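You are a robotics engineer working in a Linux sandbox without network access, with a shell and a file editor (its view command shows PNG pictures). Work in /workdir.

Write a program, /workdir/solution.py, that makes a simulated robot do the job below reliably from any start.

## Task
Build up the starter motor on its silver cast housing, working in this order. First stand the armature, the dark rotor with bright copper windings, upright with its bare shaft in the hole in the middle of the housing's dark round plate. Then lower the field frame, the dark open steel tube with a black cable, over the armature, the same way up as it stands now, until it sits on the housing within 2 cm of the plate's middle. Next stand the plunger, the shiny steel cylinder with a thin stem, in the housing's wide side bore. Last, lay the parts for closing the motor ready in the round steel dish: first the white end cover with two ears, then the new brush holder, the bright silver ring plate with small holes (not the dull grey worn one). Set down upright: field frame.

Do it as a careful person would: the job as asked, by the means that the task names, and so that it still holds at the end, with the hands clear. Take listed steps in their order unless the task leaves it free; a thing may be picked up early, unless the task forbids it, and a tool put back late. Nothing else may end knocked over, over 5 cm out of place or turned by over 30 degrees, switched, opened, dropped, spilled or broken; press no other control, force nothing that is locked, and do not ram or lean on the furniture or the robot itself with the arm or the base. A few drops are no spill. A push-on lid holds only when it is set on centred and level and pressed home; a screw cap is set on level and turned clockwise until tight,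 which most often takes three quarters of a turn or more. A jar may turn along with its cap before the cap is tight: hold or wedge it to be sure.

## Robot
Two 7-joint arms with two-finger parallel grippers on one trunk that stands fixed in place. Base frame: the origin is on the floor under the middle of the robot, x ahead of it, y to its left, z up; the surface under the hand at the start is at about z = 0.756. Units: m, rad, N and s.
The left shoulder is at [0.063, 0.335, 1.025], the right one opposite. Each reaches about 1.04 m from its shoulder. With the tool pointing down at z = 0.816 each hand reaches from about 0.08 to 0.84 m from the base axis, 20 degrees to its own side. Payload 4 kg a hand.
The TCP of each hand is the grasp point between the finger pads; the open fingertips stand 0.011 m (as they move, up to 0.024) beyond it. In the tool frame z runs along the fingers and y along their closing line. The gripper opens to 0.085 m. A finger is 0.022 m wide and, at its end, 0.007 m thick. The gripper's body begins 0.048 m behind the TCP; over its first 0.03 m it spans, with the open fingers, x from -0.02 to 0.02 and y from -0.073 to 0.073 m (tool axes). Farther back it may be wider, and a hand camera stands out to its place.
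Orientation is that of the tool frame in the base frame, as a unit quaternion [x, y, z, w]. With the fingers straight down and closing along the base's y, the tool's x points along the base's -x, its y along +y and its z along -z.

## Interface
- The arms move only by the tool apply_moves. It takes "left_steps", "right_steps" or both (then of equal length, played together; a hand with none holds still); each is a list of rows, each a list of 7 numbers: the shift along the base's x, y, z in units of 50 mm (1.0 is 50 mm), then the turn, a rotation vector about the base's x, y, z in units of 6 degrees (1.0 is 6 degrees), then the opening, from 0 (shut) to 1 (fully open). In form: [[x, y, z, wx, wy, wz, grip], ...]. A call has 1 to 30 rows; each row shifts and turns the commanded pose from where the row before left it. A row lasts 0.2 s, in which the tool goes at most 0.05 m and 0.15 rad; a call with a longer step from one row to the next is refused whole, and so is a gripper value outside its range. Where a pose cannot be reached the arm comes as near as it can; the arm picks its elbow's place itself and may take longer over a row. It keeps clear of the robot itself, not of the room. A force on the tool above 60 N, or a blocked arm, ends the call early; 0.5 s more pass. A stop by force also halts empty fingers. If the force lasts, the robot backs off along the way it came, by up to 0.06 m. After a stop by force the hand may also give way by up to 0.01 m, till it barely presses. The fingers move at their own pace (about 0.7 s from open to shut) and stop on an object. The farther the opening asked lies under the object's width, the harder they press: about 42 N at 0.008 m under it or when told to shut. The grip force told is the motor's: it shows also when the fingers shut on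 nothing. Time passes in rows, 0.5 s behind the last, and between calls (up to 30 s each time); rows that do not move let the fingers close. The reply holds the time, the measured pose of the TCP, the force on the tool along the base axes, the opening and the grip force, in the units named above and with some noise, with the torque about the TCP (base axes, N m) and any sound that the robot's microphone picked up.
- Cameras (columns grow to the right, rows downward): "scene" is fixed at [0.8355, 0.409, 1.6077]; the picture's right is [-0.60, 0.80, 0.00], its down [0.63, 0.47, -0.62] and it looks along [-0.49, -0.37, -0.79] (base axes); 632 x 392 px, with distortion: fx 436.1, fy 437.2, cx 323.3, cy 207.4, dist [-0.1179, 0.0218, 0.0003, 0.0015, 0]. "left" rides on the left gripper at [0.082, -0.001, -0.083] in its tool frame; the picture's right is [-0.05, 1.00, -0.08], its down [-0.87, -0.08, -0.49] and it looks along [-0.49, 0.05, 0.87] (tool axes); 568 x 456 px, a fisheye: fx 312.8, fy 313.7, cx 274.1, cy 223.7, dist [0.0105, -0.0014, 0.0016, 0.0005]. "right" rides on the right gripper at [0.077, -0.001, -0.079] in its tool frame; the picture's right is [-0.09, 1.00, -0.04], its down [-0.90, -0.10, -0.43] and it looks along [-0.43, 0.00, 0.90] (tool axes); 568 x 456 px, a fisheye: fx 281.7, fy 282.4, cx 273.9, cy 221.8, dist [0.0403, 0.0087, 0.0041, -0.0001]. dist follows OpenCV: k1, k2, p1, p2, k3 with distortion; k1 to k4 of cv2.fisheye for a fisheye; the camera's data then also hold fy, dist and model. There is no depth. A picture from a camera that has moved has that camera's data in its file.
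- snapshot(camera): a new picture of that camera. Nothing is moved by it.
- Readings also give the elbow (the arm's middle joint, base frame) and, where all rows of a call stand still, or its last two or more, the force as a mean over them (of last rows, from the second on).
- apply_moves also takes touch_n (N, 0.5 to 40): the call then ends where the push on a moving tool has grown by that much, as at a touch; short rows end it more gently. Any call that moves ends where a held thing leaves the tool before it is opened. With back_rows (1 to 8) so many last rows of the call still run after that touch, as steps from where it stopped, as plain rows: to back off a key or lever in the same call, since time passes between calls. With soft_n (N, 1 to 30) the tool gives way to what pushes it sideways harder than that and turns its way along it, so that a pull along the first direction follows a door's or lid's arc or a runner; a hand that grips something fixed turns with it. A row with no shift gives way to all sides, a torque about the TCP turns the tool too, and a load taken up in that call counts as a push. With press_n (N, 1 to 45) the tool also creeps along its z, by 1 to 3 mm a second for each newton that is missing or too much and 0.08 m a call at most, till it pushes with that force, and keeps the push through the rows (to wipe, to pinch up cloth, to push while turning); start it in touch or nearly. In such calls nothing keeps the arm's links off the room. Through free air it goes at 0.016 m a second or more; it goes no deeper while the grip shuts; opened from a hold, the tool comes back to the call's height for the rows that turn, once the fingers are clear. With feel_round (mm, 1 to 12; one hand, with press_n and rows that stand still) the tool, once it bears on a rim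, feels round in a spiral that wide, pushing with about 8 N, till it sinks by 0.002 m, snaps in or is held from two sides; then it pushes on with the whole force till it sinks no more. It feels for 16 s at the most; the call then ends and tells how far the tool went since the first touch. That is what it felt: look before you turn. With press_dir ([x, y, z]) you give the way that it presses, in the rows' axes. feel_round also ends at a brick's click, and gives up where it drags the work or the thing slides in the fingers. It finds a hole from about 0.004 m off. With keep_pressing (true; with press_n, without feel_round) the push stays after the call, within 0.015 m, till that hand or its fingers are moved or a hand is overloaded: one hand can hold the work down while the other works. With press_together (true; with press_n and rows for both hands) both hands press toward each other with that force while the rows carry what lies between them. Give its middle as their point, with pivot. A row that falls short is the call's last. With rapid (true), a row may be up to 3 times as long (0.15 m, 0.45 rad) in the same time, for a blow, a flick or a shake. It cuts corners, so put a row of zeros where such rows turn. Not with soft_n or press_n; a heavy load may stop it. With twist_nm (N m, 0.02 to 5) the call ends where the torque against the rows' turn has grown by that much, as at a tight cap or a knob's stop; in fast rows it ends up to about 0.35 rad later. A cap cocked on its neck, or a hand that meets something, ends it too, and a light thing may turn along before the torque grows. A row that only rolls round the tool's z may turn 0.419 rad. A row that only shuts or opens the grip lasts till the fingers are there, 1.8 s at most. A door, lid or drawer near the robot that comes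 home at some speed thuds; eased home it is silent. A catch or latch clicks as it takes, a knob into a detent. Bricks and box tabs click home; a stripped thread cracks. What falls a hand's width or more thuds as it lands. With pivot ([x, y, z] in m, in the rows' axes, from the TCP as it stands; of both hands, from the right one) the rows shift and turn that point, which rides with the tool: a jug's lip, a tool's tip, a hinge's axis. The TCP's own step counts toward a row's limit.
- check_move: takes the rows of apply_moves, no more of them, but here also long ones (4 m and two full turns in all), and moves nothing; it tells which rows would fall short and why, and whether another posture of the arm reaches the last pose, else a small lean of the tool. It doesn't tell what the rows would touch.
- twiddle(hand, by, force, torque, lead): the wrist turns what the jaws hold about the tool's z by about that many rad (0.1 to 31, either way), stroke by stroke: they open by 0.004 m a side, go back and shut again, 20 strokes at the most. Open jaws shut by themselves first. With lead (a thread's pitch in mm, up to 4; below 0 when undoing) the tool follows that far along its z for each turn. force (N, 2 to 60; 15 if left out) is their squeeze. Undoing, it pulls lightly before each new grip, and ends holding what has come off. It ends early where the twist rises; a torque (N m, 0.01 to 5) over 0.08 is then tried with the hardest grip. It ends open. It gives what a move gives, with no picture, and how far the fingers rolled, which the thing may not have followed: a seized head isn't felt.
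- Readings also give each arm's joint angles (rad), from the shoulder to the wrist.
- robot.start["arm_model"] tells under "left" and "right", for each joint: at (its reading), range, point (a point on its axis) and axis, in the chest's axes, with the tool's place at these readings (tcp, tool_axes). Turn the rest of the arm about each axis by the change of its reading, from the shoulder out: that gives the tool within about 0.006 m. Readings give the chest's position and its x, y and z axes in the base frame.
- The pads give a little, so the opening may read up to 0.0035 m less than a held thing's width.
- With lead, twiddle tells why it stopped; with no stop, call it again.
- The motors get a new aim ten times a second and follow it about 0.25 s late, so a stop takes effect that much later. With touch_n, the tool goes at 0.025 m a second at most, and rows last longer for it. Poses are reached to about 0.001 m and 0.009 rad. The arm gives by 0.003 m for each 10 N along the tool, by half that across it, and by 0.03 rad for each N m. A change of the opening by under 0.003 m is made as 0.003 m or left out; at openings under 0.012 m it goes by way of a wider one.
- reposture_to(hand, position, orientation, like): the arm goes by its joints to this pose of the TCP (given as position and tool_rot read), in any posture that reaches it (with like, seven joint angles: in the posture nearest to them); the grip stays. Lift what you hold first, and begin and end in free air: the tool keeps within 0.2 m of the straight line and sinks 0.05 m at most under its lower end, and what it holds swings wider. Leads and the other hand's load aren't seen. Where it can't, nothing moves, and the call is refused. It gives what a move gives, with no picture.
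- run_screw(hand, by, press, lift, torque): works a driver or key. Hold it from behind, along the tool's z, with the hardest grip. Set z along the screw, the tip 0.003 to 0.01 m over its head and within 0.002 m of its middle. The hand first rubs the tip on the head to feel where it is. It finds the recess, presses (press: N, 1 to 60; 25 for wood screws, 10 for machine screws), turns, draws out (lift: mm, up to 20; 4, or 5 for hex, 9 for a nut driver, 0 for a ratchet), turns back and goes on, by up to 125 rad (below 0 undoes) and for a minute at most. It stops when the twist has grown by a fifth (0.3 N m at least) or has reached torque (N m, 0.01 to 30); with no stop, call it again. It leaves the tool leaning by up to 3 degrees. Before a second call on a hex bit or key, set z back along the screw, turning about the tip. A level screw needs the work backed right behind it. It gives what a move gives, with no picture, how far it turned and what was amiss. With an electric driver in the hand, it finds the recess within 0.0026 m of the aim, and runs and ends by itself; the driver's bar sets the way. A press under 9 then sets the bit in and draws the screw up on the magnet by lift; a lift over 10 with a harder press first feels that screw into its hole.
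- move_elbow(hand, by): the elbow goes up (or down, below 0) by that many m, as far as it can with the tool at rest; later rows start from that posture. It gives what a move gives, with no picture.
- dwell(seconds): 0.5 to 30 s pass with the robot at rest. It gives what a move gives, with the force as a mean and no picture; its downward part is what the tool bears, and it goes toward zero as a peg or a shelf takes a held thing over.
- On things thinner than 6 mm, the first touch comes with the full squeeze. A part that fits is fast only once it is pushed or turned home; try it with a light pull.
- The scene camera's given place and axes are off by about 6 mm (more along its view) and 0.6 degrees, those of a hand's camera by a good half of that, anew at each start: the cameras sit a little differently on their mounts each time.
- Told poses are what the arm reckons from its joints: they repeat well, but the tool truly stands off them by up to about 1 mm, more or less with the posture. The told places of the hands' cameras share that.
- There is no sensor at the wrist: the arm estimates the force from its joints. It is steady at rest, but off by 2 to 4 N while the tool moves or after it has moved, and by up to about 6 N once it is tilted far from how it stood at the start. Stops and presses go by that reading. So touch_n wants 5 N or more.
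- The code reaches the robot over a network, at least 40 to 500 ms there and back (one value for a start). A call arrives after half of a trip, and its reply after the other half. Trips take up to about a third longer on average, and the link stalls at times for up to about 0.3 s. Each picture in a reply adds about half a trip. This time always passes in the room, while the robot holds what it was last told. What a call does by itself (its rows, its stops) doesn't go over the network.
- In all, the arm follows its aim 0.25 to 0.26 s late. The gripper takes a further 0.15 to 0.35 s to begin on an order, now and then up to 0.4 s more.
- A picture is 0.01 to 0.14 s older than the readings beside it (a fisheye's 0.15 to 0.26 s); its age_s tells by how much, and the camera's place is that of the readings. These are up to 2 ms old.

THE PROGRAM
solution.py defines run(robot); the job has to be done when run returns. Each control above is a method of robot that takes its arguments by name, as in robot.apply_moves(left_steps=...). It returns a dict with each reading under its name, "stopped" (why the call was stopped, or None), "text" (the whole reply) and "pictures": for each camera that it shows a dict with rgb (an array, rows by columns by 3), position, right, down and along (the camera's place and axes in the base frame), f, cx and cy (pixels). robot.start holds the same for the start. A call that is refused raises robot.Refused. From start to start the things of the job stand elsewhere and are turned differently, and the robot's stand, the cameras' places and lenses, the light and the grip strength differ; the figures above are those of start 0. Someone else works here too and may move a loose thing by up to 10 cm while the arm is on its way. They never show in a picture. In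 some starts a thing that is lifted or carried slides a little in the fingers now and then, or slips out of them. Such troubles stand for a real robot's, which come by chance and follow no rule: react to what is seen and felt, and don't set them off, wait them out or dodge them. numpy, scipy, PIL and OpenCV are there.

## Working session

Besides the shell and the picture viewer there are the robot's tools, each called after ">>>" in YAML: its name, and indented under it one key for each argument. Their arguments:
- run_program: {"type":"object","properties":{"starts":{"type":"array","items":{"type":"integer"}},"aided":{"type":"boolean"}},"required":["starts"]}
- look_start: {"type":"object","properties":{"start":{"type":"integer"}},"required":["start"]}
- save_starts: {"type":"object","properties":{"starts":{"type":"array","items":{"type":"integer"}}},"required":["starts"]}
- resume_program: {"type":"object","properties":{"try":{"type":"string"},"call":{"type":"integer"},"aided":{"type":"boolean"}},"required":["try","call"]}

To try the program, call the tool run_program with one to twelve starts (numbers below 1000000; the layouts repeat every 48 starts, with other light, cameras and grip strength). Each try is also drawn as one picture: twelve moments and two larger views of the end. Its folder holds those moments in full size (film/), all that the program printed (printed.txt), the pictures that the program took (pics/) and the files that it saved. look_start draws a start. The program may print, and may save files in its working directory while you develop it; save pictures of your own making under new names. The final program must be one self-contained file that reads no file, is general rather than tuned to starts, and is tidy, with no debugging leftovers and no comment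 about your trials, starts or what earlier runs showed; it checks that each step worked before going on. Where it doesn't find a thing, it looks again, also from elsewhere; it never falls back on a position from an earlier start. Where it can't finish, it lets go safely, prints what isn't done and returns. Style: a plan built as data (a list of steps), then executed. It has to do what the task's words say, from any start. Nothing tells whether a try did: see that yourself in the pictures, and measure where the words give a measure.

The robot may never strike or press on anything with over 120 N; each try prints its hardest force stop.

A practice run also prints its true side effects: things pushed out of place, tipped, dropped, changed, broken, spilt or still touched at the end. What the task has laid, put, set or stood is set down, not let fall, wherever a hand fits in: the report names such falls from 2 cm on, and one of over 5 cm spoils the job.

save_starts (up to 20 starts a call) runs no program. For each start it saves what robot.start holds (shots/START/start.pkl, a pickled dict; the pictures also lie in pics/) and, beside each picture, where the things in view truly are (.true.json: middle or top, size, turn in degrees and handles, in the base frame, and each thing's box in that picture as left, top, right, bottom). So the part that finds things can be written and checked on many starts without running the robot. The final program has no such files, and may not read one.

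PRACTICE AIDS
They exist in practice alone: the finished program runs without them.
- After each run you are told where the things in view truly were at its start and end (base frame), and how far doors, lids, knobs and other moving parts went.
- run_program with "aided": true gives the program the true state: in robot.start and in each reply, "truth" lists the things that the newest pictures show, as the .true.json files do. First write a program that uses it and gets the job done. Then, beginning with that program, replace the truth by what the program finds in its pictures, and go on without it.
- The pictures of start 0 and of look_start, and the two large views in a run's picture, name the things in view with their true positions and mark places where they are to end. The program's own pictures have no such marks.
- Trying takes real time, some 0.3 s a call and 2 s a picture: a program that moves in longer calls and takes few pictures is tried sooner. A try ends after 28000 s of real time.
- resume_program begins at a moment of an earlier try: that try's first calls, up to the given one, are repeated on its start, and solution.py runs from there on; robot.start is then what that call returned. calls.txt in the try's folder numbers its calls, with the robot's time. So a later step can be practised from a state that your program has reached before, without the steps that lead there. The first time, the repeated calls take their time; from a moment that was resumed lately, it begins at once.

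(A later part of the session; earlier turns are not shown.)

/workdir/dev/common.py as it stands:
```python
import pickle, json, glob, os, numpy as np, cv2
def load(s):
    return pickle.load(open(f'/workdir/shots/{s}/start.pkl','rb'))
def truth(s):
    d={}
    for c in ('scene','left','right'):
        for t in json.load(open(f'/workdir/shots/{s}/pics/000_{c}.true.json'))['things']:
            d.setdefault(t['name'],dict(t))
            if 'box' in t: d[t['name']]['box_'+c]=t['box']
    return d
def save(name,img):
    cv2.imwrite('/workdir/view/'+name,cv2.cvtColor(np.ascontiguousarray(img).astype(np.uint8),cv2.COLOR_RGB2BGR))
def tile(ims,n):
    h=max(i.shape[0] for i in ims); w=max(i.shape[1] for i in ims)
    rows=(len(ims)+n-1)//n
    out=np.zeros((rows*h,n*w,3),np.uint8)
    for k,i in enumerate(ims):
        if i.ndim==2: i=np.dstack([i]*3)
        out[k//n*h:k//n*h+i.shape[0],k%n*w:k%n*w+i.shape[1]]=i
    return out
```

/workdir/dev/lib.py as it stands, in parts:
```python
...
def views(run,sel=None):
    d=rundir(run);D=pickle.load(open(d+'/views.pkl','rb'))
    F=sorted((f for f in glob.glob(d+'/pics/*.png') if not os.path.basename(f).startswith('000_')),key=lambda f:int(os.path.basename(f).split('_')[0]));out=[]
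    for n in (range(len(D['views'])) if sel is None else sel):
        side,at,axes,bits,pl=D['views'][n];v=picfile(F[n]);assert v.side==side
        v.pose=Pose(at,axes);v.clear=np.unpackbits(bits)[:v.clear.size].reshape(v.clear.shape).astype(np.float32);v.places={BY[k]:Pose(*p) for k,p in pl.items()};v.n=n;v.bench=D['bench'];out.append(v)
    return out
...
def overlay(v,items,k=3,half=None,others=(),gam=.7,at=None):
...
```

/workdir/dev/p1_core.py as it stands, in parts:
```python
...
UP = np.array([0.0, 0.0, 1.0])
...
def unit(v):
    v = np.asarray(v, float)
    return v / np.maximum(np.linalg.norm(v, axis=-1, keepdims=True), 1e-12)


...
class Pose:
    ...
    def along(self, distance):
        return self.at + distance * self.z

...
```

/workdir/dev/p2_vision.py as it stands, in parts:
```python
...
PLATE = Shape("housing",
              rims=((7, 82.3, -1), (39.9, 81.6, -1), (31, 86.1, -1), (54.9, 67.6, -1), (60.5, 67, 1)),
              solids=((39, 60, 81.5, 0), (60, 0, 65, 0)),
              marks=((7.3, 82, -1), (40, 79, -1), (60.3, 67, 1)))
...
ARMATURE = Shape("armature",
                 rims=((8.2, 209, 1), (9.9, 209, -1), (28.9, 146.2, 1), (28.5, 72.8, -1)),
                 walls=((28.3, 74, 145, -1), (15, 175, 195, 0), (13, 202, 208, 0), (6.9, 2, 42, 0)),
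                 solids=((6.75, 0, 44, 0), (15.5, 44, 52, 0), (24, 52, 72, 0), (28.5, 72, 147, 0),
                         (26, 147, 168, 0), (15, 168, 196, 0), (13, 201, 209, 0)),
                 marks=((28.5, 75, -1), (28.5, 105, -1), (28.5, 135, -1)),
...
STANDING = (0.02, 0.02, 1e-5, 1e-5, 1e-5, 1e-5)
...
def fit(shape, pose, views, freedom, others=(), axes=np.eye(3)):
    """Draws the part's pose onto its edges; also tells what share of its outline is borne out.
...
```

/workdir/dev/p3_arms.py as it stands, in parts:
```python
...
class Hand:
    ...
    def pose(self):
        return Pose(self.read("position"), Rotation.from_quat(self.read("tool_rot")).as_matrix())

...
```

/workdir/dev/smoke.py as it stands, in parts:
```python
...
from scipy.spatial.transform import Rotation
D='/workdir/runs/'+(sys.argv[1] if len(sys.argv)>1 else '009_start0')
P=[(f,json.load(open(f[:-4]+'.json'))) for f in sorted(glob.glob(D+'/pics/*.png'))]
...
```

```bash
cd /workdir/dev; sed -i "s#^def rundir(run).*#def rundir(run): return '/workdir/runs/'+run if '_' in str(run) else glob.glob(f'/workdir/runs/{int(run):03d}_*')[0]#" lib.py; cat > t12.py <<'E'
from lib import *
ims=[]
for r in ('014_start2','014_start21','009_start16'):
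    a,b=views(r,[15,16]);h=views(r,[17])[0]
    ims.append(overlay(a,[],2,110,at=a.places[ARMATURE].along(.1)))
    ims.append(overlay(b,list(b.places.items()),4,55,at=b.places[ARMATURE].at))
save('a.png',tile(ims[::2]+ims[1::2],3))
E
python3 t12.py; awk '$1>160 && $1<190' ../runs/014_start21/log.txt | sed 's/  */ /g' | cut -c1-150 | head -24
```

```text
 162.2 l 21 [ 393.9 534. 1134.7] z[ -0.1 -0.1 -57.3] x0 F [-0.1 -0.4 -1.5] w85.2 e6/68 
 162.2 GRIP field frame right 100 -57 [644.4 90.8 863.1] z[ 48.1 -0. -31.2] x0 0.1s
 168.0 r 22 [643.8 90.4 928.5] z[ 48. -0.1 -31.3] x-0 F [ 1.4 1.9 -0.9] w85.2 e14/52 
 168.0 look 19 right
 168.0 confirm field frame [0.7] [-0.3 -0.5 -0. ]
 168.0 TRUTH field frame [0.64, 0.092, 0.829] 174.0 0 [0.761, 0.896]
 169.9 r 5 [644. 90.9 912.3] z[ 48. -0.1 -31.3] x-0 F [ 1.5 1.6 -1.2] w85.2 e15/51 
 173.2 r 13 T [643.7 92. 872.9] z[ 48.1 0.3 -31.1] x-0 F [ 2.1 0. -2.6] w85.2 e17/47 touch
 173.2 TROUBLE the fingers met something on their way to the field frame []
 174.6 r 4 [643.8 91.6 873.6] z[ 48.2 0.2 -31. ] x0 F [ 0.3 0.9 -2.1] w85.2 e17/47 
 176.0 r 4 [643.8 91.5 873.6] z[ 48.2 0.2 -31. ] x0 F [ 0. 1.1 -1.6] w85.2 e17/47 
 178.4 r 9 [644. 90.8 937.9] z[ 48.2 0.2 -31. ] x0 F [ 1.2 0.9 -3.5] w85.2 e14/52 
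 183.5 r 21 [ 386.3 -534.6 1134.7] z[ -0.2 -0.3 -57.3] x0 F [-1.5 0.3 -2.1] w85.2 e1/68 
 183.5 GRIP field frame right 100 -57 [644. 90.4 863.1] z[ 48.1 -0. -31.2] x0 0.1s
 188.9 r 22 [644.7 90.8 929.1] z[ 48. 0. -31.4] x-0 F [ 0.3 1.8 -3.5] w85.2 e14/52 
 188.9 look 20 right
 188.9 confirm field frame [0.7] [-0. 0.1 0. ]
 188.9 TRUTH field frame [0.64, 0.092, 0.829] 175.0 0 [0.761, 0.896]
```

View /workdir/view/a.png

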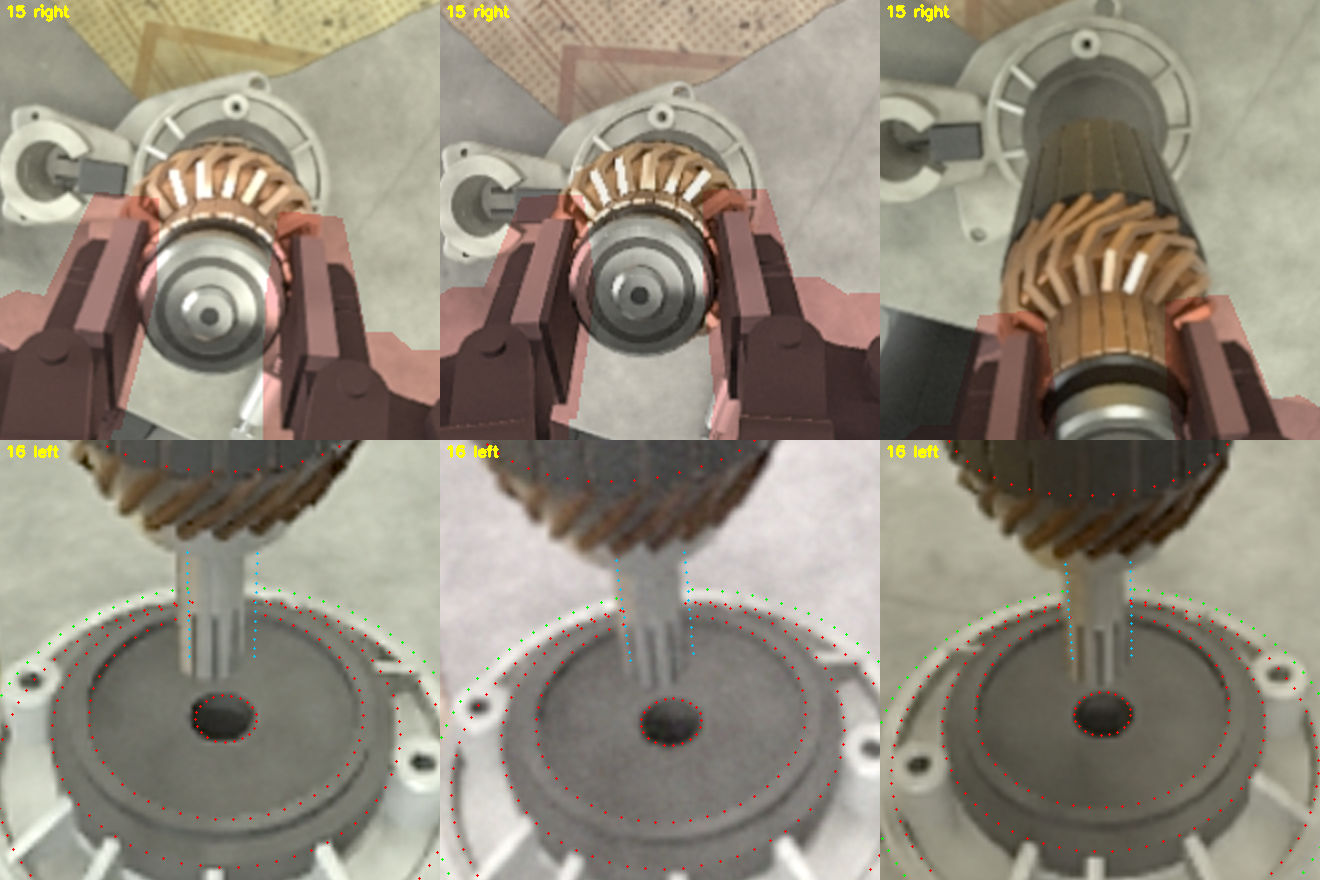

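```bash
cd /workdir/dev; cat > t14.py <<'E'
from lib import *
from dataclasses import replace
HOLE=replace(PLATE,rims=((6.9,82.3,-1),)*3)
TIP=replace(ARMATURE,rims=(),walls=((6.75,2,42,0),)*2)
CORE=replace(ARMATURE,rims=(),walls=ARMATURE.walls[:1])
ims=[]
for r,ns in (('014_start2',(15,17,19)),('014_start21',(15,)),('009_start16',(15,)),('009_start21',(15,)),('009_start0',(15,)),('009_start3',(15,))):
  for n in ns:
    a,b=views(r,[n,n+1]);lat=unit(np.cross(UP,b.places[PLATE].at-b.pose.at));dep=np.cross(lat,UP)
    oth=lambda s:[(k,p) for k,p in b.places.items() if k is not s];o=b.places[PLATE].at
    def f(sh,key,v):
        p,s=fit(sh,b.places[key],[v],STANDING if sh in(PLATE,HOLE) else (.01,1e-4,1e-5,1e-5,1e-5,1e-5),oth(key),np.column_stack([lat,-dep,UP]));return p,f"{(p.at-o)@lat*1000:5.1f} {(p.at-o)@dep*1000:4.1f} ({s:.2f})"
    R=[f(PLATE,PLATE,a),f(PLATE,PLATE,b),f(HOLE,PLATE,b),f(TIP,ARMATURE,b),f(CORE,ARMATURE,b)]
    print(r,n,lat[:2],'own plate',R[0][1],'plate',R[1][1],'hole',R[2][1],'tip',R[3][1],'core',R[4][1])
    if n==15: ims.append(overlay(b,[(PLATE,R[1][0]),(TIP,R[3][0])],5,45,at=b.places[ARMATURE].at))
save('a.png',tile(ims,3))
E
python3 t14.py
```

```text
014_start2 15 [0.8 0.5] own plate   1.0  0.8 (0.76) plate   1.0  0.8 (0.77) hole   1.0  0.8 (0.92) tip   3.1 -1.0 (0.91) core   2.3 -1.1 (0.84)
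014_start2 17 [0.9 0.5] own plate  -0.1  0.1 (0.74) plate  -0.1  0.1 (0.77) hole  -0.1 -0.0 (0.92) tip   3.6 -0.7 (0.91) core   1.6 -0.7 (0.70)
014_start2 19 [0.8 0.5] own plate  -0.1 -0.1 (0.73) plate  -0.1 -0.1 (0.79) hole  -0.2 -0.2 (0.92) tip   2.8 -0.0 (0.90) core   1.0 -0.0 (0.74)
014_start21 15 [0.9 0.5] own plate   0.2 -0.2 (0.75) plate   0.2 -0.3 (0.77) hole   0.1 -0.1 (0.92) tip   1.9  0.3 (0.83) core   1.6  0.3 (0.68)
009_start16 15 [1. 0.] own plate  -0.2 -0.3 (0.84) plate  -0.2 -0.3 (0.75) hole  -0.2 -0.4 (0.92) tip   0.7 -0.8 (0.86) core   0.0 -0.9 (0.82)
009_start21 15 [1. 0.] own plate   0.2  0.2 (0.87) plate   0.2  0.2 (0.75) hole   0.2  0.3 (0.92) tip  -0.8  0.2 (0.80) core  -1.0  0.2 (0.88)
009_start0 15 [ 1.  -0.1] own plate  -0.6 -0.8 (0.89) plate  -0.6 -0.8 (0.79) hole  -0.5 -0.8 (0.92) tip  -0.1  0.7 (0.81) core  -0.3  0.7 (0.89)
009_start3 15 [0.9 0.5] own plate  -0.8 -0.9 (0.81) plate  -0.8 -0.9 (0.77) hole  -0.9 -0.8 (0.92) tip   3.0 -0.3 (0.80) core   0.9 -0.3 (0.75)
```

View /workdir/view/a.png

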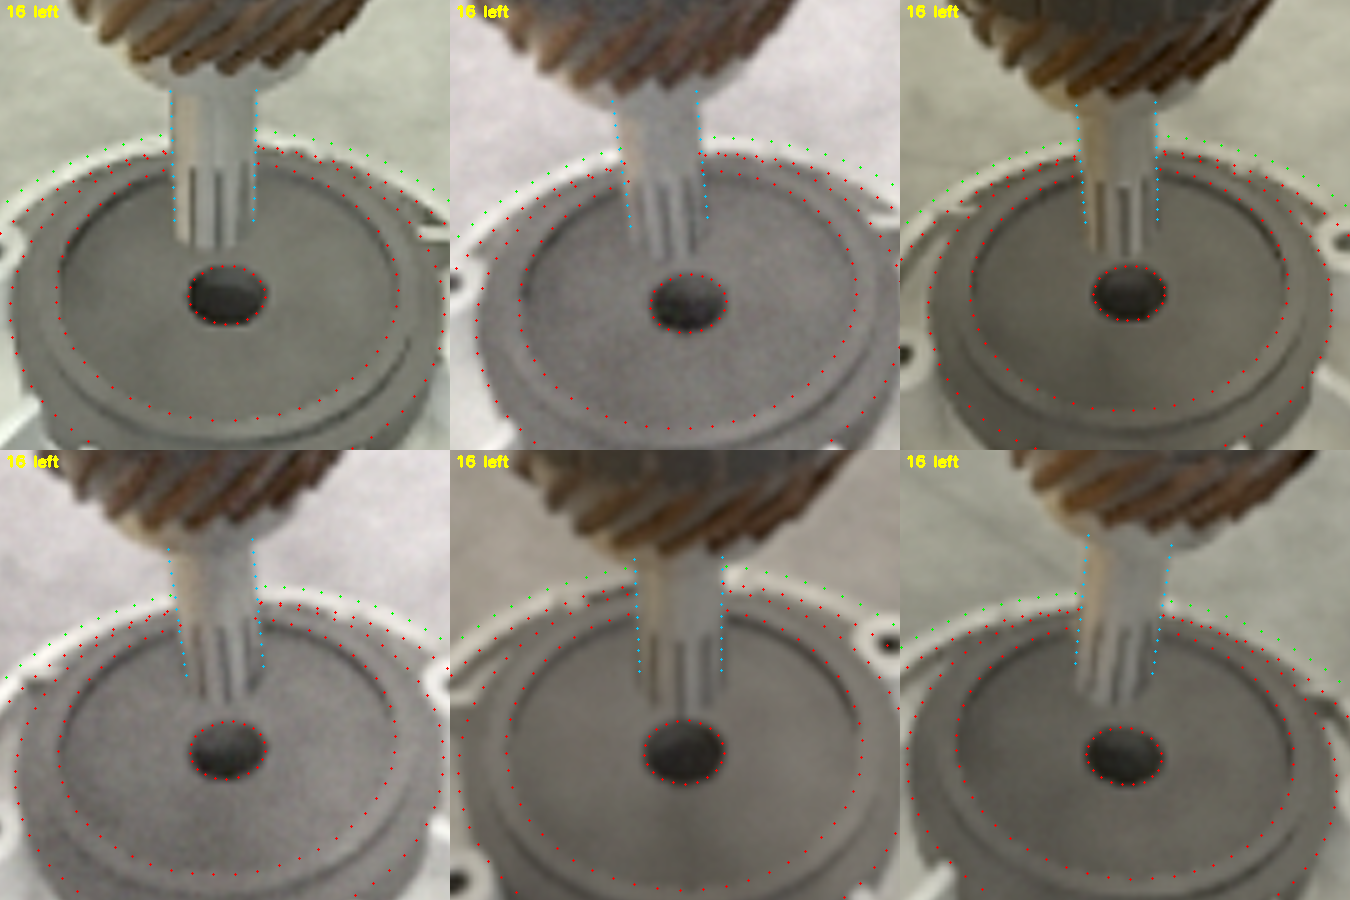

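```bash
cd /workdir/dev && wc -l p*.py && cat p1_core.py
```

```text
  242 p1_core.py
  278 p2_vision.py
  290 p3_arms.py
  396 p4_job.py
   68 p9_debug.py
 1274 total
"""Builds up the starter motor on its housing and lays the closing parts in the dish."""
from dataclasses import dataclass, field
from itertools import combinations, product

import cv2
import numpy as np
from scipy import ndimage
from scipy.linalg import block_diag
from scipy.signal import correlate
from scipy.sparse import coo_matrix
from scipy.sparse.csgraph import connected_components
from scipy.spatial.distance import cdist
from scipy.spatial.transform import Rotation

MM = 0.001
UP = np.array([0.0, 0.0, 1.0])


class Trouble(Exception):
    """A step did not go as it should."""


# ---------------------------------------------------------------- geometry

def unit(v):
    v = np.asarray(v, float)
    return v / np.maximum(np.linalg.norm(v, axis=-1, keepdims=True), 1e-12)


def length(v):
    return float(np.linalg.norm(v))


def wrap(degrees):
    return (degrees + 180.0) % 360.0 - 180.0


def bearing(v):
    return float(np.degrees(np.arctan2(v[1], v[0])))


def heading(degrees):
    angle = np.radians(degrees)
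    return np.stack([np.cos(angle), np.sin(angle), np.zeros_like(angle)], -1)


def angle_between(a, b):
    return float(np.degrees(np.arctan2(length(np.cross(a, b)), np.dot(a, b))))


def turn(axis, degrees):
    return Rotation.from_rotvec(unit(axis) * degrees, degrees=True).as_matrix()


def swing(a, b):
    """The smallest rotation that takes direction a to direction b."""
    axis = np.cross(a, b)
    if length(axis) < 1e-9:
        axis = np.cross(a, [0.6, 0.8, 0.0])
    return turn(axis, angle_between(a, b))


def attitude(yaw, pitch=0.0):
    """Tool axes: fingers down, camera side towards yaw; a pitch above 0 lowers the camera."""
    return turn(UP, yaw) @ turn([0, 1, 0], pitch) @ np.diag([1.0, -1.0, -1.0])


@dataclass
class Pose:
    at: np.ndarray
    axes: np.ndarray = field(default_factory=lambda: np.eye(3))

    def __matmul__(self, other):
        return Pose(self.at + self.axes @ other.at, self.axes @ other.axes)

    def __call__(self, points):
        return np.asarray(points) @ self.axes.T + self.at

    @property
    def z(self):
        return self.axes[:, 2]

    def inverse(self):
        return Pose(-self.axes.T @ self.at, self.axes.T)

    def shifted(self, by):
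        return Pose(self.at + by, self.axes)

    def at_height(self, z):
        return Pose(np.array([self.at[0], self.at[1], z]), self.axes)

    def along(self, distance):
        return self.at + distance * self.z

    def turned(self, rotation, pivot):
        return Pose(pivot + rotation @ (self.at - pivot), rotation @ self.axes)

    def balls(self, balls):
        """Balls (x, y, z, radius), given in mm in this frame, in m in the outer one."""
        balls = np.reshape(balls, (-1, 4)) * MM
        return np.column_stack([self(balls[:, :3]), balls[:, 3]])


def small_motion(six):
    return Pose(np.array(six[:3], float), Rotation.from_rotvec(six[3:6]).as_matrix())


# ---------------------------------------------------------------- cameras

def sample(image, pixels):
    """An image's values at a grid of pixel positions."""
    return cv2.remap(image, pixels.astype(np.float32), None, cv2.INTER_LINEAR)


class View:
    """One picture, with the pose and the lens of its camera."""

    def __init__(self, picture, side, correction=None):
        self.side = side
        self.rgb = np.ascontiguousarray(picture["rgb"], np.uint8)
        self.tone = np.log(cv2.GaussianBlur(self.rgb.astype(np.float32), (0, 0), 0.7) + 30)
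        self.clear = np.zeros(self.rgb.shape[:2], np.float32)
        self.clear[4:-4, 4:-4] = 1
        axes = np.column_stack([picture["right"], picture["down"], picture["along"]])
        self.told = Pose(np.array(picture["position"], float), Rotation.from_matrix(axes).as_matrix())
        self.pose = self.told @ correction if correction else self.told
        self.focal = np.array([picture["f"], picture.get("fy", picture["f"])])
        self.middle = np.array([picture["cx"], picture["cy"]])
        self.dist = np.array(picture.get("dist", np.zeros(5)), float)
        self.fisheye = picture.get("model") == "fisheye"
        row, column = np.indices(self.clear.shape)
        self.clear[np.hypot(column - self.middle[0], row - self.middle[1]) > self.focal[0]] = 0

    def blank(self, corners):
        """Leave out what a convex body with these corners hides."""
        edges = np.linspace(corners[:, None], corners[None], 6).reshape(-1, 3)
        cv2.fillConvexPoly(self.clear, cv2.convexHull(self.project(edges).round().astype(np.int32)), 0)

    def blank_balls(self, balls):
        """Leave out what these balls (x, y, z, radius) hide."""
        sizes = 1.2 * self.focal[0] * balls[:, 3] / np.linalg.norm(balls[:, :3] - self.pose.at, axis=1)
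        for pixel, size in zip(self.project(balls[:, :3]), sizes):
            cv2.circle(self.clear, pixel.round().astype(int).tolist(), int(size) + 3, 0, -1)

    def project(self, points):
        x, y, z = np.moveaxis((points - self.pose.at) @ self.pose.axes, -1, 0)
        k = self.dist
        if self.fisheye:
            r = np.maximum(np.hypot(x, y), 1e-9)
            t = np.minimum(np.arctan2(r, z), 1.6)
            s = t * t
            gain = t * (1 + s * (k[0] + s * (k[1] + s * (k[2] + s * k[3])))) / r
            u, v = x * gain, y * gain
        else:
            z = np.maximum(z, 0.7 * np.hypot(x, y) + 1e-9)
            x, y = x / z, y / z
            s = x * x + y * y
            gain = 1 + s * (k[0] + s * (k[1] + s * k[4]))
            u = x * gain + 2 * k[2] * x * y + k[3] * (s + 2 * x * x)
            v = y * gain + 2 * k[3] * x * y + k[2] * (s + 2 * y * y)
        return np.stack([u, v], -1) * self.focal + self.middle

    def rays(self, pixels):
        """Directions through pixels of a hand's fisheye, in the camera's own axes."""
        uv = (pixels - self.middle) / self.focal
        bent = np.linalg.norm(uv, axis=-1, keepdims=True)
        k, t = self.dist, bent
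        for _ in range(12):
            s = t * t
            t = bent / (1 + s * (k[0] + s * (k[1] + s * (k[2] + s * k[3]))))
        return np.concatenate([unit(uv) * np.sin(t), np.cos(t)], -1)


def feature_tracks(views):
    """Spots seen in three views or more: for each sighting its view, its spot and its ray."""
    sift = cv2.SIFT_create(1500, contrastThreshold=0.012, enable_precise_upscale=True)
    found = [sift.detectAndCompute(cv2.cvtColor(v.rgb, cv2.COLOR_RGB2GRAY), None) for v in views]
    rays = [v.rays(np.array([k.pt for k in keys])) for v, (keys, _) in zip(views, found)]
    first = np.cumsum([0] + [len(r) for r in rays])
    links = []
    for a, b in combinations(range(len(views)), 2):
        matches = cv2.BFMatcher().knnMatch(found[a][1], found[b][1], k=2)
        pairs = [(m.queryIdx, m.trainIdx) for m, n in matches if m.distance < 0.75 * n.distance]
        i, j = np.array(pairs, int).reshape(-1, 2).T
        ray_a, ray_b = rays[a][i] @ views[a].told.axes.T, rays[b][j] @ views[b].told.axes.T
        base = views[b].told.at - views[a].told.at
        meet = np.abs(np.sum(unit(np.cross(base, ray_a)) * ray_b, 1)) < 0.06
        meet &= (ray_a - ray_b) @ base > 0
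        links.append(np.column_stack([first[a] + i[meet], first[b] + j[meet]]))
    links = np.vstack(links)
    graph = coo_matrix((np.ones(len(links)), tuple(links.T)), shape=(first[-1], first[-1]))
    spot = connected_components(graph, directed=False)[1]
    view = np.repeat(np.arange(len(views)), np.diff(first))
    once = np.unique(spot * len(views) + view, return_index=True)[1]
    once = once[np.bincount(spot[once])[spot[once]] >= 3]
    return view[once], np.unique(spot[once], return_inverse=True)[1], np.vstack(rays)[once]


def sums(index, values, count):
    total = np.zeros((count, *values.shape[1:]))
    np.add.at(total, index, values)
    return total


def adjust_bundle(views):
    """How far each camera truly stood off its told pose (six numbers a view), and the spots seen."""
    view, spot, ray = feature_tracks(views)
    if len(spot) < 200:
        raise Trouble("the hands' cameras show too little to be calibrated")
    count, spots, pixel = len(views), spot.max() + 1, 1 / views[0].focal[0]
    same_camera = np.array([[a.side == b.side for a in views] for b in views])
    mount_error = np.diag(np.square([0.003, 0.003, 0.008, 0.006, 0.006, 0.006]))
    arm_error = np.diag(np.square([0.0004] * 3 + [0.001] * 3))
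    prior = np.linalg.inv(np.kron(same_camera, mount_error) + np.kron(np.eye(count), arm_error))
    offsets, weight = np.zeros((count, 6)), np.ones(len(spot))
    for limit in np.array([10, 6, 3, 2, 1, 1, 0.6, 0.6, 0.6, 0.6]) * pixel:
        poses = [v.told @ small_motion(six) for v, six in zip(views, offsets)]
        eye, axes = np.array([p.at for p in poses])[view], np.array([p.axes for p in poses])[view]
        sight = np.einsum("nij,nj->ni", axes, ray)
        across = (np.eye(3) - sight[:, :, None] * sight[:, None, :]) * weight[:, None, None]
        points = np.linalg.solve(sums(spot, across, spots) + 1e-12 * np.eye(3),
                                 sums(spot, across @ eye[:, :, None], spots))[:, :, 0]
        local = np.einsum("nji,nj->ni", axes, points[spot] - eye)
        depth, seen = np.linalg.norm(local, axis=1), unit(local)
        miss = np.linalg.norm(seen - ray, axis=1)
        trust = 1 / (1 + (miss / limit) ** 2)
        weight = (trust / depth) ** 2
        gain = (trust / (0.4 * pixel))[:, None, None]
        by_shift = (np.eye(3) - seen[:, :, None] * seen[:, None, :]) / depth[:, None, None]
        by_spot = gain * (axes @ by_shift)
        by_view = -gain * np.concatenate([by_shift, np.cross(np.eye(3), seen[:, None, :])], 1)
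        residue = gain * (seen - ray)[:, :, None]
        coupling = np.zeros((spots, count, 6, 3))
        coupling[spot, view] = by_view @ by_spot.mT
        coupling = coupling.reshape(spots, -1, 3)
        reduced = coupling @ np.linalg.inv(sums(spot, by_spot @ by_spot.mT, spots) + 1e-3 * np.eye(3))
        stiffness = (block_diag(*sums(view, by_view @ by_view.mT, count)) + prior
                     - np.tensordot(reduced, coupling, ([0, 2], [0, 2])))
        pull = (sums(view, by_view @ residue, count).ravel() + prior @ offsets.ravel()
                - (reduced @ sums(spot, by_spot @ residue, spots)).sum(0).ravel())
        offsets -= np.linalg.solve(stiffness, pull).reshape(count, 6)
    return offsets, points[sums(spot, miss > pixel, spots) == 0]
```

```bash
cd /workdir/dev && cat p2_vision.py
```

```text
# ---------------------------------------------------------------- the parts' shapes

@dataclass(frozen=True, eq=False)
class Shape:
    """A round part, in mm along its own axis from its foot.

    rims: circles that show as edges (radius, height, tone)
    walls: cylinders whose outline shows (radius, from, to, tone); a lying part is spotted by the first
    solids: cylinders that make up its bulk (radius, from, to, radius of the hollow)
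    marks: the circles by which the standing part is spotted (radius, height, tone)
    lugs: what stands out on its own x axis (radius, height, tone, number round the part)
    lumps: balls that cover what is not round (x, y, z, radius)
    weight: in N, where it matters to the arm
    Tone is 1 where the inside is lighter than the outside, -1 where it is darker, else 0.
    """
    name: str
    rims: tuple = ()
    walls: tuple = ()
    solids: tuple = ()
    marks: tuple = ()
    lugs: tuple = ()
    lumps: tuple = ()
    weight: float = 0

    @property
    def radius(self):
        return max(solid[0] for solid in self.solids) * MM

    @property
    def height(self):
        return max(solid[2] for solid in self.solids) * MM

    @property
    def can_lie(self):
        return self.height > 3 * self.radius


PLATE = Shape("housing",
              rims=((7, 82.3, -1), (39.9, 81.6, -1), (31, 86.1, -1), (54.9, 67.6, -1), (60.5, 67, 1)),
              solids=((39, 60, 81.5, 0), (60, 0, 65, 0)),
              marks=((7.3, 82, -1), (40, 79, -1), (60.3, 67, 1)))
BORE = Shape("side bore",
             rims=((19.2, 75.2, -1), (31.5, 75.2, 1)),
             solids=((31.5, 0, 75, 19.2),),
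             marks=((19.5, 75, -1), (31.5, 75, 1)))
HOUSING = (PLATE, BORE)
BORE_FROM_PLATE = 115 * MM
ARMATURE = Shape("armature",
                 rims=((8.2, 209, 1), (9.9, 209, -1), (28.9, 146.2, 1), (28.5, 72.8, -1)),
                 walls=((28.3, 74, 145, -1), (15, 175, 195, 0), (13, 202, 208, 0), (6.9, 2, 42, 0)),
                 solids=((6.75, 0, 44, 0), (15.5, 44, 52, 0), (24, 52, 72, 0), (28.5, 72, 147, 0),
                         (26, 147, 168, 0), (15, 168, 196, 0), (13, 201, 209, 0)),
                 marks=((28.5, 75, -1), (28.5, 105, -1), (28.5, 135, -1)),
                 weight=11)
FRAME = Shape("field frame",
              rims=((35, 135.1, -1), (38.1, 134.7, 0), (38.5, 1.5, -1), (30.5, 28, 1)),
              walls=((38.6, 4, 130, -1),),
              solids=((38.5, 1, 135, 35), (36, 28, 90, 30.5)),
              marks=((35, 135, -1), (38.5, 100, -1), (38.5, 30, -1)),
              lugs=(47, 121, -1, 1),
              lumps=((46, 0, 121, 11), (55, -5, 100, 8), (57, -9, 75, 8), (60, -12, 50, 8), (68, -15, 25, 8),
                     (88, -19, 12, 8), (108, -22, 8, 8), (125, -25, 8, 8)),
              weight=16.5)
PLUNGER = Shape("plunger",
                rims=((11.3, 35, 0), (11.3, 76, 0)),
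                walls=((11.3, 37, 74, 0), (2.5, 1, 18, 0), (5.8, 21, 33, -1), (3, 78, 89, 0), (8, 91, 99, 0)),
                solids=((2.5, 0, 35, 0), (11.3, 35, 76, 0), (3, 76, 100, 0)))
COVER = Shape("end cover",
              rims=((17.1, 37.2, 0), (41.3, 22.5, 1), (42.1, 1, 1)),
              walls=((42, 2, 20, 1),),
              solids=((41.5, 0, 22.5, 0), (17.5, 22, 37.5, 0)),
              marks=((41.5, 22, 1), (42, 8, 1)),
              lugs=(50, 16, 1, 2),
              lumps=((48, 0, 15, 7), (-48, 0, 15, 7)))
HOLDER = Shape("brush holder",
               rims=((37.6, 18.5, 0), (18.3, 18.5, 0)),
               solids=((37.5, 0, 18.5, 0),),
               marks=((37.5, 18.5, 1), (18.2, 18.5, -1)))
DISH = Shape("dish",
             rims=((74.8, 41.8, 0), (64, 13.5, 0)),
             solids=((64, 0, 13.5, 0), (75, 25, 41.8, 70)),
             marks=((74, 41.5, 0), (64, 13.5, 0)))
SHAPES = (PLATE, BORE, FRAME, ARMATURE, COVER, HOLDER, DISH, PLUNGER)


# ---------------------------------------------------------------- finding the parts

STANDING = (0.02, 0.02, 1e-5, 1e-5, 1e-5, 1e-5)
LYING = (0.02, 0.02, 1e-5, 1e-5, 1e-5, 0.3)
LEVEL = (0.02, 0.02, 0.02, 1e-5, 1e-5, 1e-5)
LOOSE = (0.005, 0.005, 0.002, 0.08, 0.08, 0.02)
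PINCHED = (0.005, 0.0003, 0.005, 0.002, 0.05, 0.002)
SURE, LIKELY = 0.55, 0.44


def hidden(shape, pose, points, eye):
    """Which points the part at this pose hides from the eye."""
    inward = pose.inverse()
    start = inward(points) / MM
    way = inward(eye) / MM - start
    radius, low, high, hollow = (np.array(shape.solids) + [-0.7, 0.7, -0.7, 0.7]).T[:, :, None]
    crossings = np.sort([(low - start[:, 2]) / way[:, 2], (high - start[:, 2]) / way[:, 2]], 0).clip(0, 1)
    nearest = np.clip(-np.sum(start[:, :2] * way[:, :2], 1) / np.sum(way[:, :2] ** 2, 1), *crossings)
    off_axis = np.linalg.norm(start[:, :2] + np.array([*crossings, nearest])[..., None] * way[:, :2], axis=-1)
    return np.any((crossings[1] > crossings[0]) & (off_axis.min(0) < radius) & (off_axis.max(0) > hollow), 0)


def distances(shape, pose, points):
    """How far the points are from the bulk of the part at this pose."""
    x, y, z = pose.inverse()(points).T
    radius, low, high, hollow = np.array(shape.solids).T[:, :, None] * MM
    return np.hypot(np.hypot(x, y) - np.hypot(x, y).clip(hollow, radius), z - z.clip(low, high)).min(0)


def outline(shape, pose, eye):
    """Points on the part's edges as the eye sees them, with each edge's run, outside and tone."""
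    pieces = []
    for radius, height, tone in shape.rims:
        outside = heading(np.linspace(0, 360, int(12 + 1.3 * radius), endpoint=False))
        pieces.append((outside * radius + height * UP, np.cross(UP, outside), outside, tone))
    local = pose.inverse()(eye) / MM
    for radius, low, high, tone in shape.walls:
        if length(local[:2]) > 1.3 * radius:
            heights = np.linspace(low, high, int(3 + (high - low) / 3))[:, None]
            for side in (1, -1):
                outside = heading(bearing(local) + side * np.degrees(np.arccos(radius / length(local[:2]))))
                pieces.append((outside * radius + heights * UP, UP, outside, tone))
    points, run, outside, tone = np.concatenate([np.broadcast_arrays(*piece) for piece in pieces], 1)
    return pose(points * MM), run @ pose.axes.T, outside @ pose.axes.T, tone[:, 0]


def in_sight(points, view, things):
    shown = sample(view.clear, view.project(points)[None])[0] > 0.99
    for shape, pose in things:
        shown &= ~hidden(shape, pose, points, view.pose.at)
    return shown


def edges(shape, pose, view, span, others):
    """For the outline's points in sight: the way to the edge found, its strength, and how they move."""
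    points, run, outside, tone = outline(shape, pose, view.pose.at)
    shown = in_sight(points, view, [(shape, pose), *others])
    if not shown.any():
        return []
    points, run, outside, tone = (a[shown] for a in (points, run, outside, tone))
    pixel = view.project(points)
    flow = (view.project(points[:, None] + 1e-4 * np.eye(3)) - pixel[:, None]) / 1e-4
    grain = np.maximum(view.focal[0] * 0.6 * MM / np.linalg.norm(points - view.pose.at, axis=1), 1)[:, None]
    tangent = unit(np.einsum("ni,nij->nj", run, flow))
    normal = tangent[:, ::-1] * [1, -1]
    normal *= np.where(np.einsum("ni,nij,nj->n", outside, flow, normal) < 0, -1, 1)[:, None]
    steps = np.arange(-span - 1, span + 1.01, 0.5)
    line = pixel[:, None] + steps[:, None] * (grain * normal)[:, None]
    profile = np.mean([sample(view.tone, line + aside * tangent[:, None]) for aside in (-1.2, 0, 1.2)], 0)
    fall = profile[:, :-2] - profile[:, 2:]
    strength = np.where(tone[:, None] == 0, np.sqrt(np.mean(fall ** 2, 2)), tone[:, None] * fall.mean(2))
    before, here, after = strength[:, :-2], strength[:, 1:-1], strength[:, 2:]
    peaks = np.where((here >= before) & (here >= after), here, 0)
    best = np.arange(len(points)), np.argmax(peaks * np.exp(-(steps[2:-2] / span) ** 2), 1)
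    bend = np.minimum(before[best] - 2 * here[best] + after[best], -1e-6)
    offset = steps[2:-2][best[1]] + np.clip(0.25 * (before[best] - after[best]) / bend, -0.25, 0.25)
    by_shift = np.einsum("nij,nj->ni", flow, normal) / grain
    by_turn = np.cross(points - pose.along(shape.height / 2), by_shift)
    return np.column_stack([offset, peaks[best], by_shift, by_turn])


def fit(shape, pose, views, freedom, others=(), axes=np.eye(3)):
    """Draws the part's pose onto its edges; also tells what share of its outline is borne out.

    freedom holds how far it may shift along the given axes (m) and turn about them (rad).
    """
    both = block_diag(axes, axes)
    stiffness, moved, share = both / np.square(freedom) @ both.T, np.zeros(6), 0.0
    for span in (6, 4, 3, 2, 2):
        found = np.array([row for view in views for row in edges(shape, pose, view, span, others)])
        if len(found) < 20:
            return pose, 0.0
        offset, sure, slope = found[:, 0], np.clip(found[:, 1] / 0.03, 0, 1) ** 2, found[:, 2:]
        step = np.zeros(6)
        for limit in np.array([1, 0.6, 0.4, 0.3]) * span:
            weight = sure / (1 + ((offset - slope @ step) / limit) ** 2) ** 2
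            step = np.linalg.solve(slope.T * weight @ slope + stiffness, slope.T * weight @ offset - stiffness @ moved)
        middle = Pose(pose.along(shape.height / 2))
        pose, moved = middle @ small_motion(step) @ middle.inverse() @ pose, moved + step
        share = float(np.sum(sure * (np.abs(offset - slope @ step) < 1.2)) / (len(found) + 5))
    return pose, share


def on_bench(pose):
    """The freedom of a part that rests on the bench in this pose."""
    return STANDING if abs(pose.z[2]) > 0.7 else LYING


def leanings(shape, pose, angles):
    """The pose, and the pose leant to all sides by each of the angles."""
    pivot = pose.along(shape.height / 4)
    return [pose] + [pose.turned(turn(heading(side), angle), pivot) for angle in angles for side in range(0, 360, 45)]


def tones(points, views, things):
    """How light the points are in each view; masked where they are out of sight."""
    return np.ma.array([sample(view.tone, view.project(points)[None])[0].mean(1) for view in views],
                       mask=[~in_sight(points, view, things) for view in views])


def face_lugs(shape, pose, views, others):
    """The pose turned about its own axis till its x points at a lug."""
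    radius, height, tone, number = shape.lugs
    angles = np.arange(0, 360, 3)
    seen = tone * tones(pose((radius * heading(angles) + height * UP) * MM), views, [(shape, pose), *others])
    likeness = np.array([np.percentile(column.compressed(), 15) if column.count() > 1 else seen.min()
                         for column in seen.T])
    likeness = ndimage.uniform_filter1d(likeness.reshape(number, -1).mean(0), 5, mode="wrap")
    return Pose(pose.at, pose.axes @ turn(UP, angles[np.argmax(likeness)]))


class Chart:
    """What some views show on level planes over a patch of the bench."""

    CELL = 0.002

    def __init__(self, views, low, high):
        self.views = views
        self.grid = np.stack(np.mgrid[low[0]:high[0]:self.CELL, low[1]:high[1]:self.CELL], -1)

    def slopes(self, z):
        """Edges on the plane at height z, as complex directions: with their sign, and without."""
        points = np.dstack([self.grid, np.full(self.grid.shape[:2], z)])
        signed, unsigned, seen = 0, 0, 0.3
        for view in self.views:
            pixels = view.project(points)
            slope = np.gradient(cv2.GaussianBlur(sample(view.tone.mean(2), pixels), (0, 0), 0.7))
            slope = slope[0] + 1j * slope[1]
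            slope /= np.abs(slope) + 0.04
            shown = cv2.erode(sample(view.clear, pixels), np.ones((5, 5)))
            signed, unsigned, seen = signed + shown * slope, unsigned + shown * slope ** 2, seen + shown
        return signed / seen, unsigned / seen

    def match(self, slopes, offsets, outside, tone):
        """How well edges at these offsets from each cell, facing these ways, are borne out."""
        facing = outside[:, 0] + 1j * outside[:, 1]
        chart, wanted = (slopes[0], -tone * facing) if tone else (slopes[1], facing ** 2)
        cells = np.round(offsets[:, :2] / self.CELL).astype(int)
        half = np.abs(cells).max()
        kernel = np.zeros((2 * half + 1,) * 2, complex)
        np.add.at(kernel, tuple((cells + half).T), wanted / len(wanted))
        return correlate(chart, kernel, "same", "fft").real

    def peaks(self, score, count):
        cells = np.argwhere(ndimage.maximum_filter(score, 15) == score)
        return [tuple(cell) for cell in cells[np.argsort(-score[tuple(cells.T)])[:count]]]

    def standing(self, shape, level, count=4):
        """Likely poses of a part that stands on its foot."""
        outside = heading(np.arange(0, 360, 2))
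        score = sum(self.match(self.slopes(level + height * MM), outside * radius * MM, outside, tone)
                    for radius, height, tone in shape.marks)
        return [Pose(np.append(self.grid[cell], level)) for cell in self.peaks(score, count)]

    def lying(self, shape, level, count=4):
        """Likely poses of a part that lies on its side, either way round, with its x downward."""
        slopes = self.slopes(level + shape.radius)
        radius, low, high, tone = shape.walls[0]
        half, spread = (high - low) / 2 + 2, np.linspace(-1, 1, 30)[:, None]
        angles, scores = np.arange(0, 180, 7.5), []
        for way in heading(angles):
            across = np.cross(UP, way)
            sides = [(s * across * radius + spread * way * half, s * across) for s in (1, -1)]
            sides += [(s * way * half + spread * across * radius, s * way) for s in (1, -1)]
            offsets, outside = np.concatenate([np.broadcast_arrays(*side) for side in sides], 1)
            scores.append(self.match(slopes, offsets * MM, outside, tone or 1))
        poses = []
        for cell, flip in product(self.peaks(np.max(scores, 0), count), (0, 180)):
            axes = turn(UP, angles[np.argmax([s[cell] for s in scores])] + flip) @ turn([0, 1, 0], 90)
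            poses.append(Pose(np.append(self.grid[cell], level + shape.radius), axes) @ Pose(-(low + high) / 2 * MM * UP))
        return poses
```

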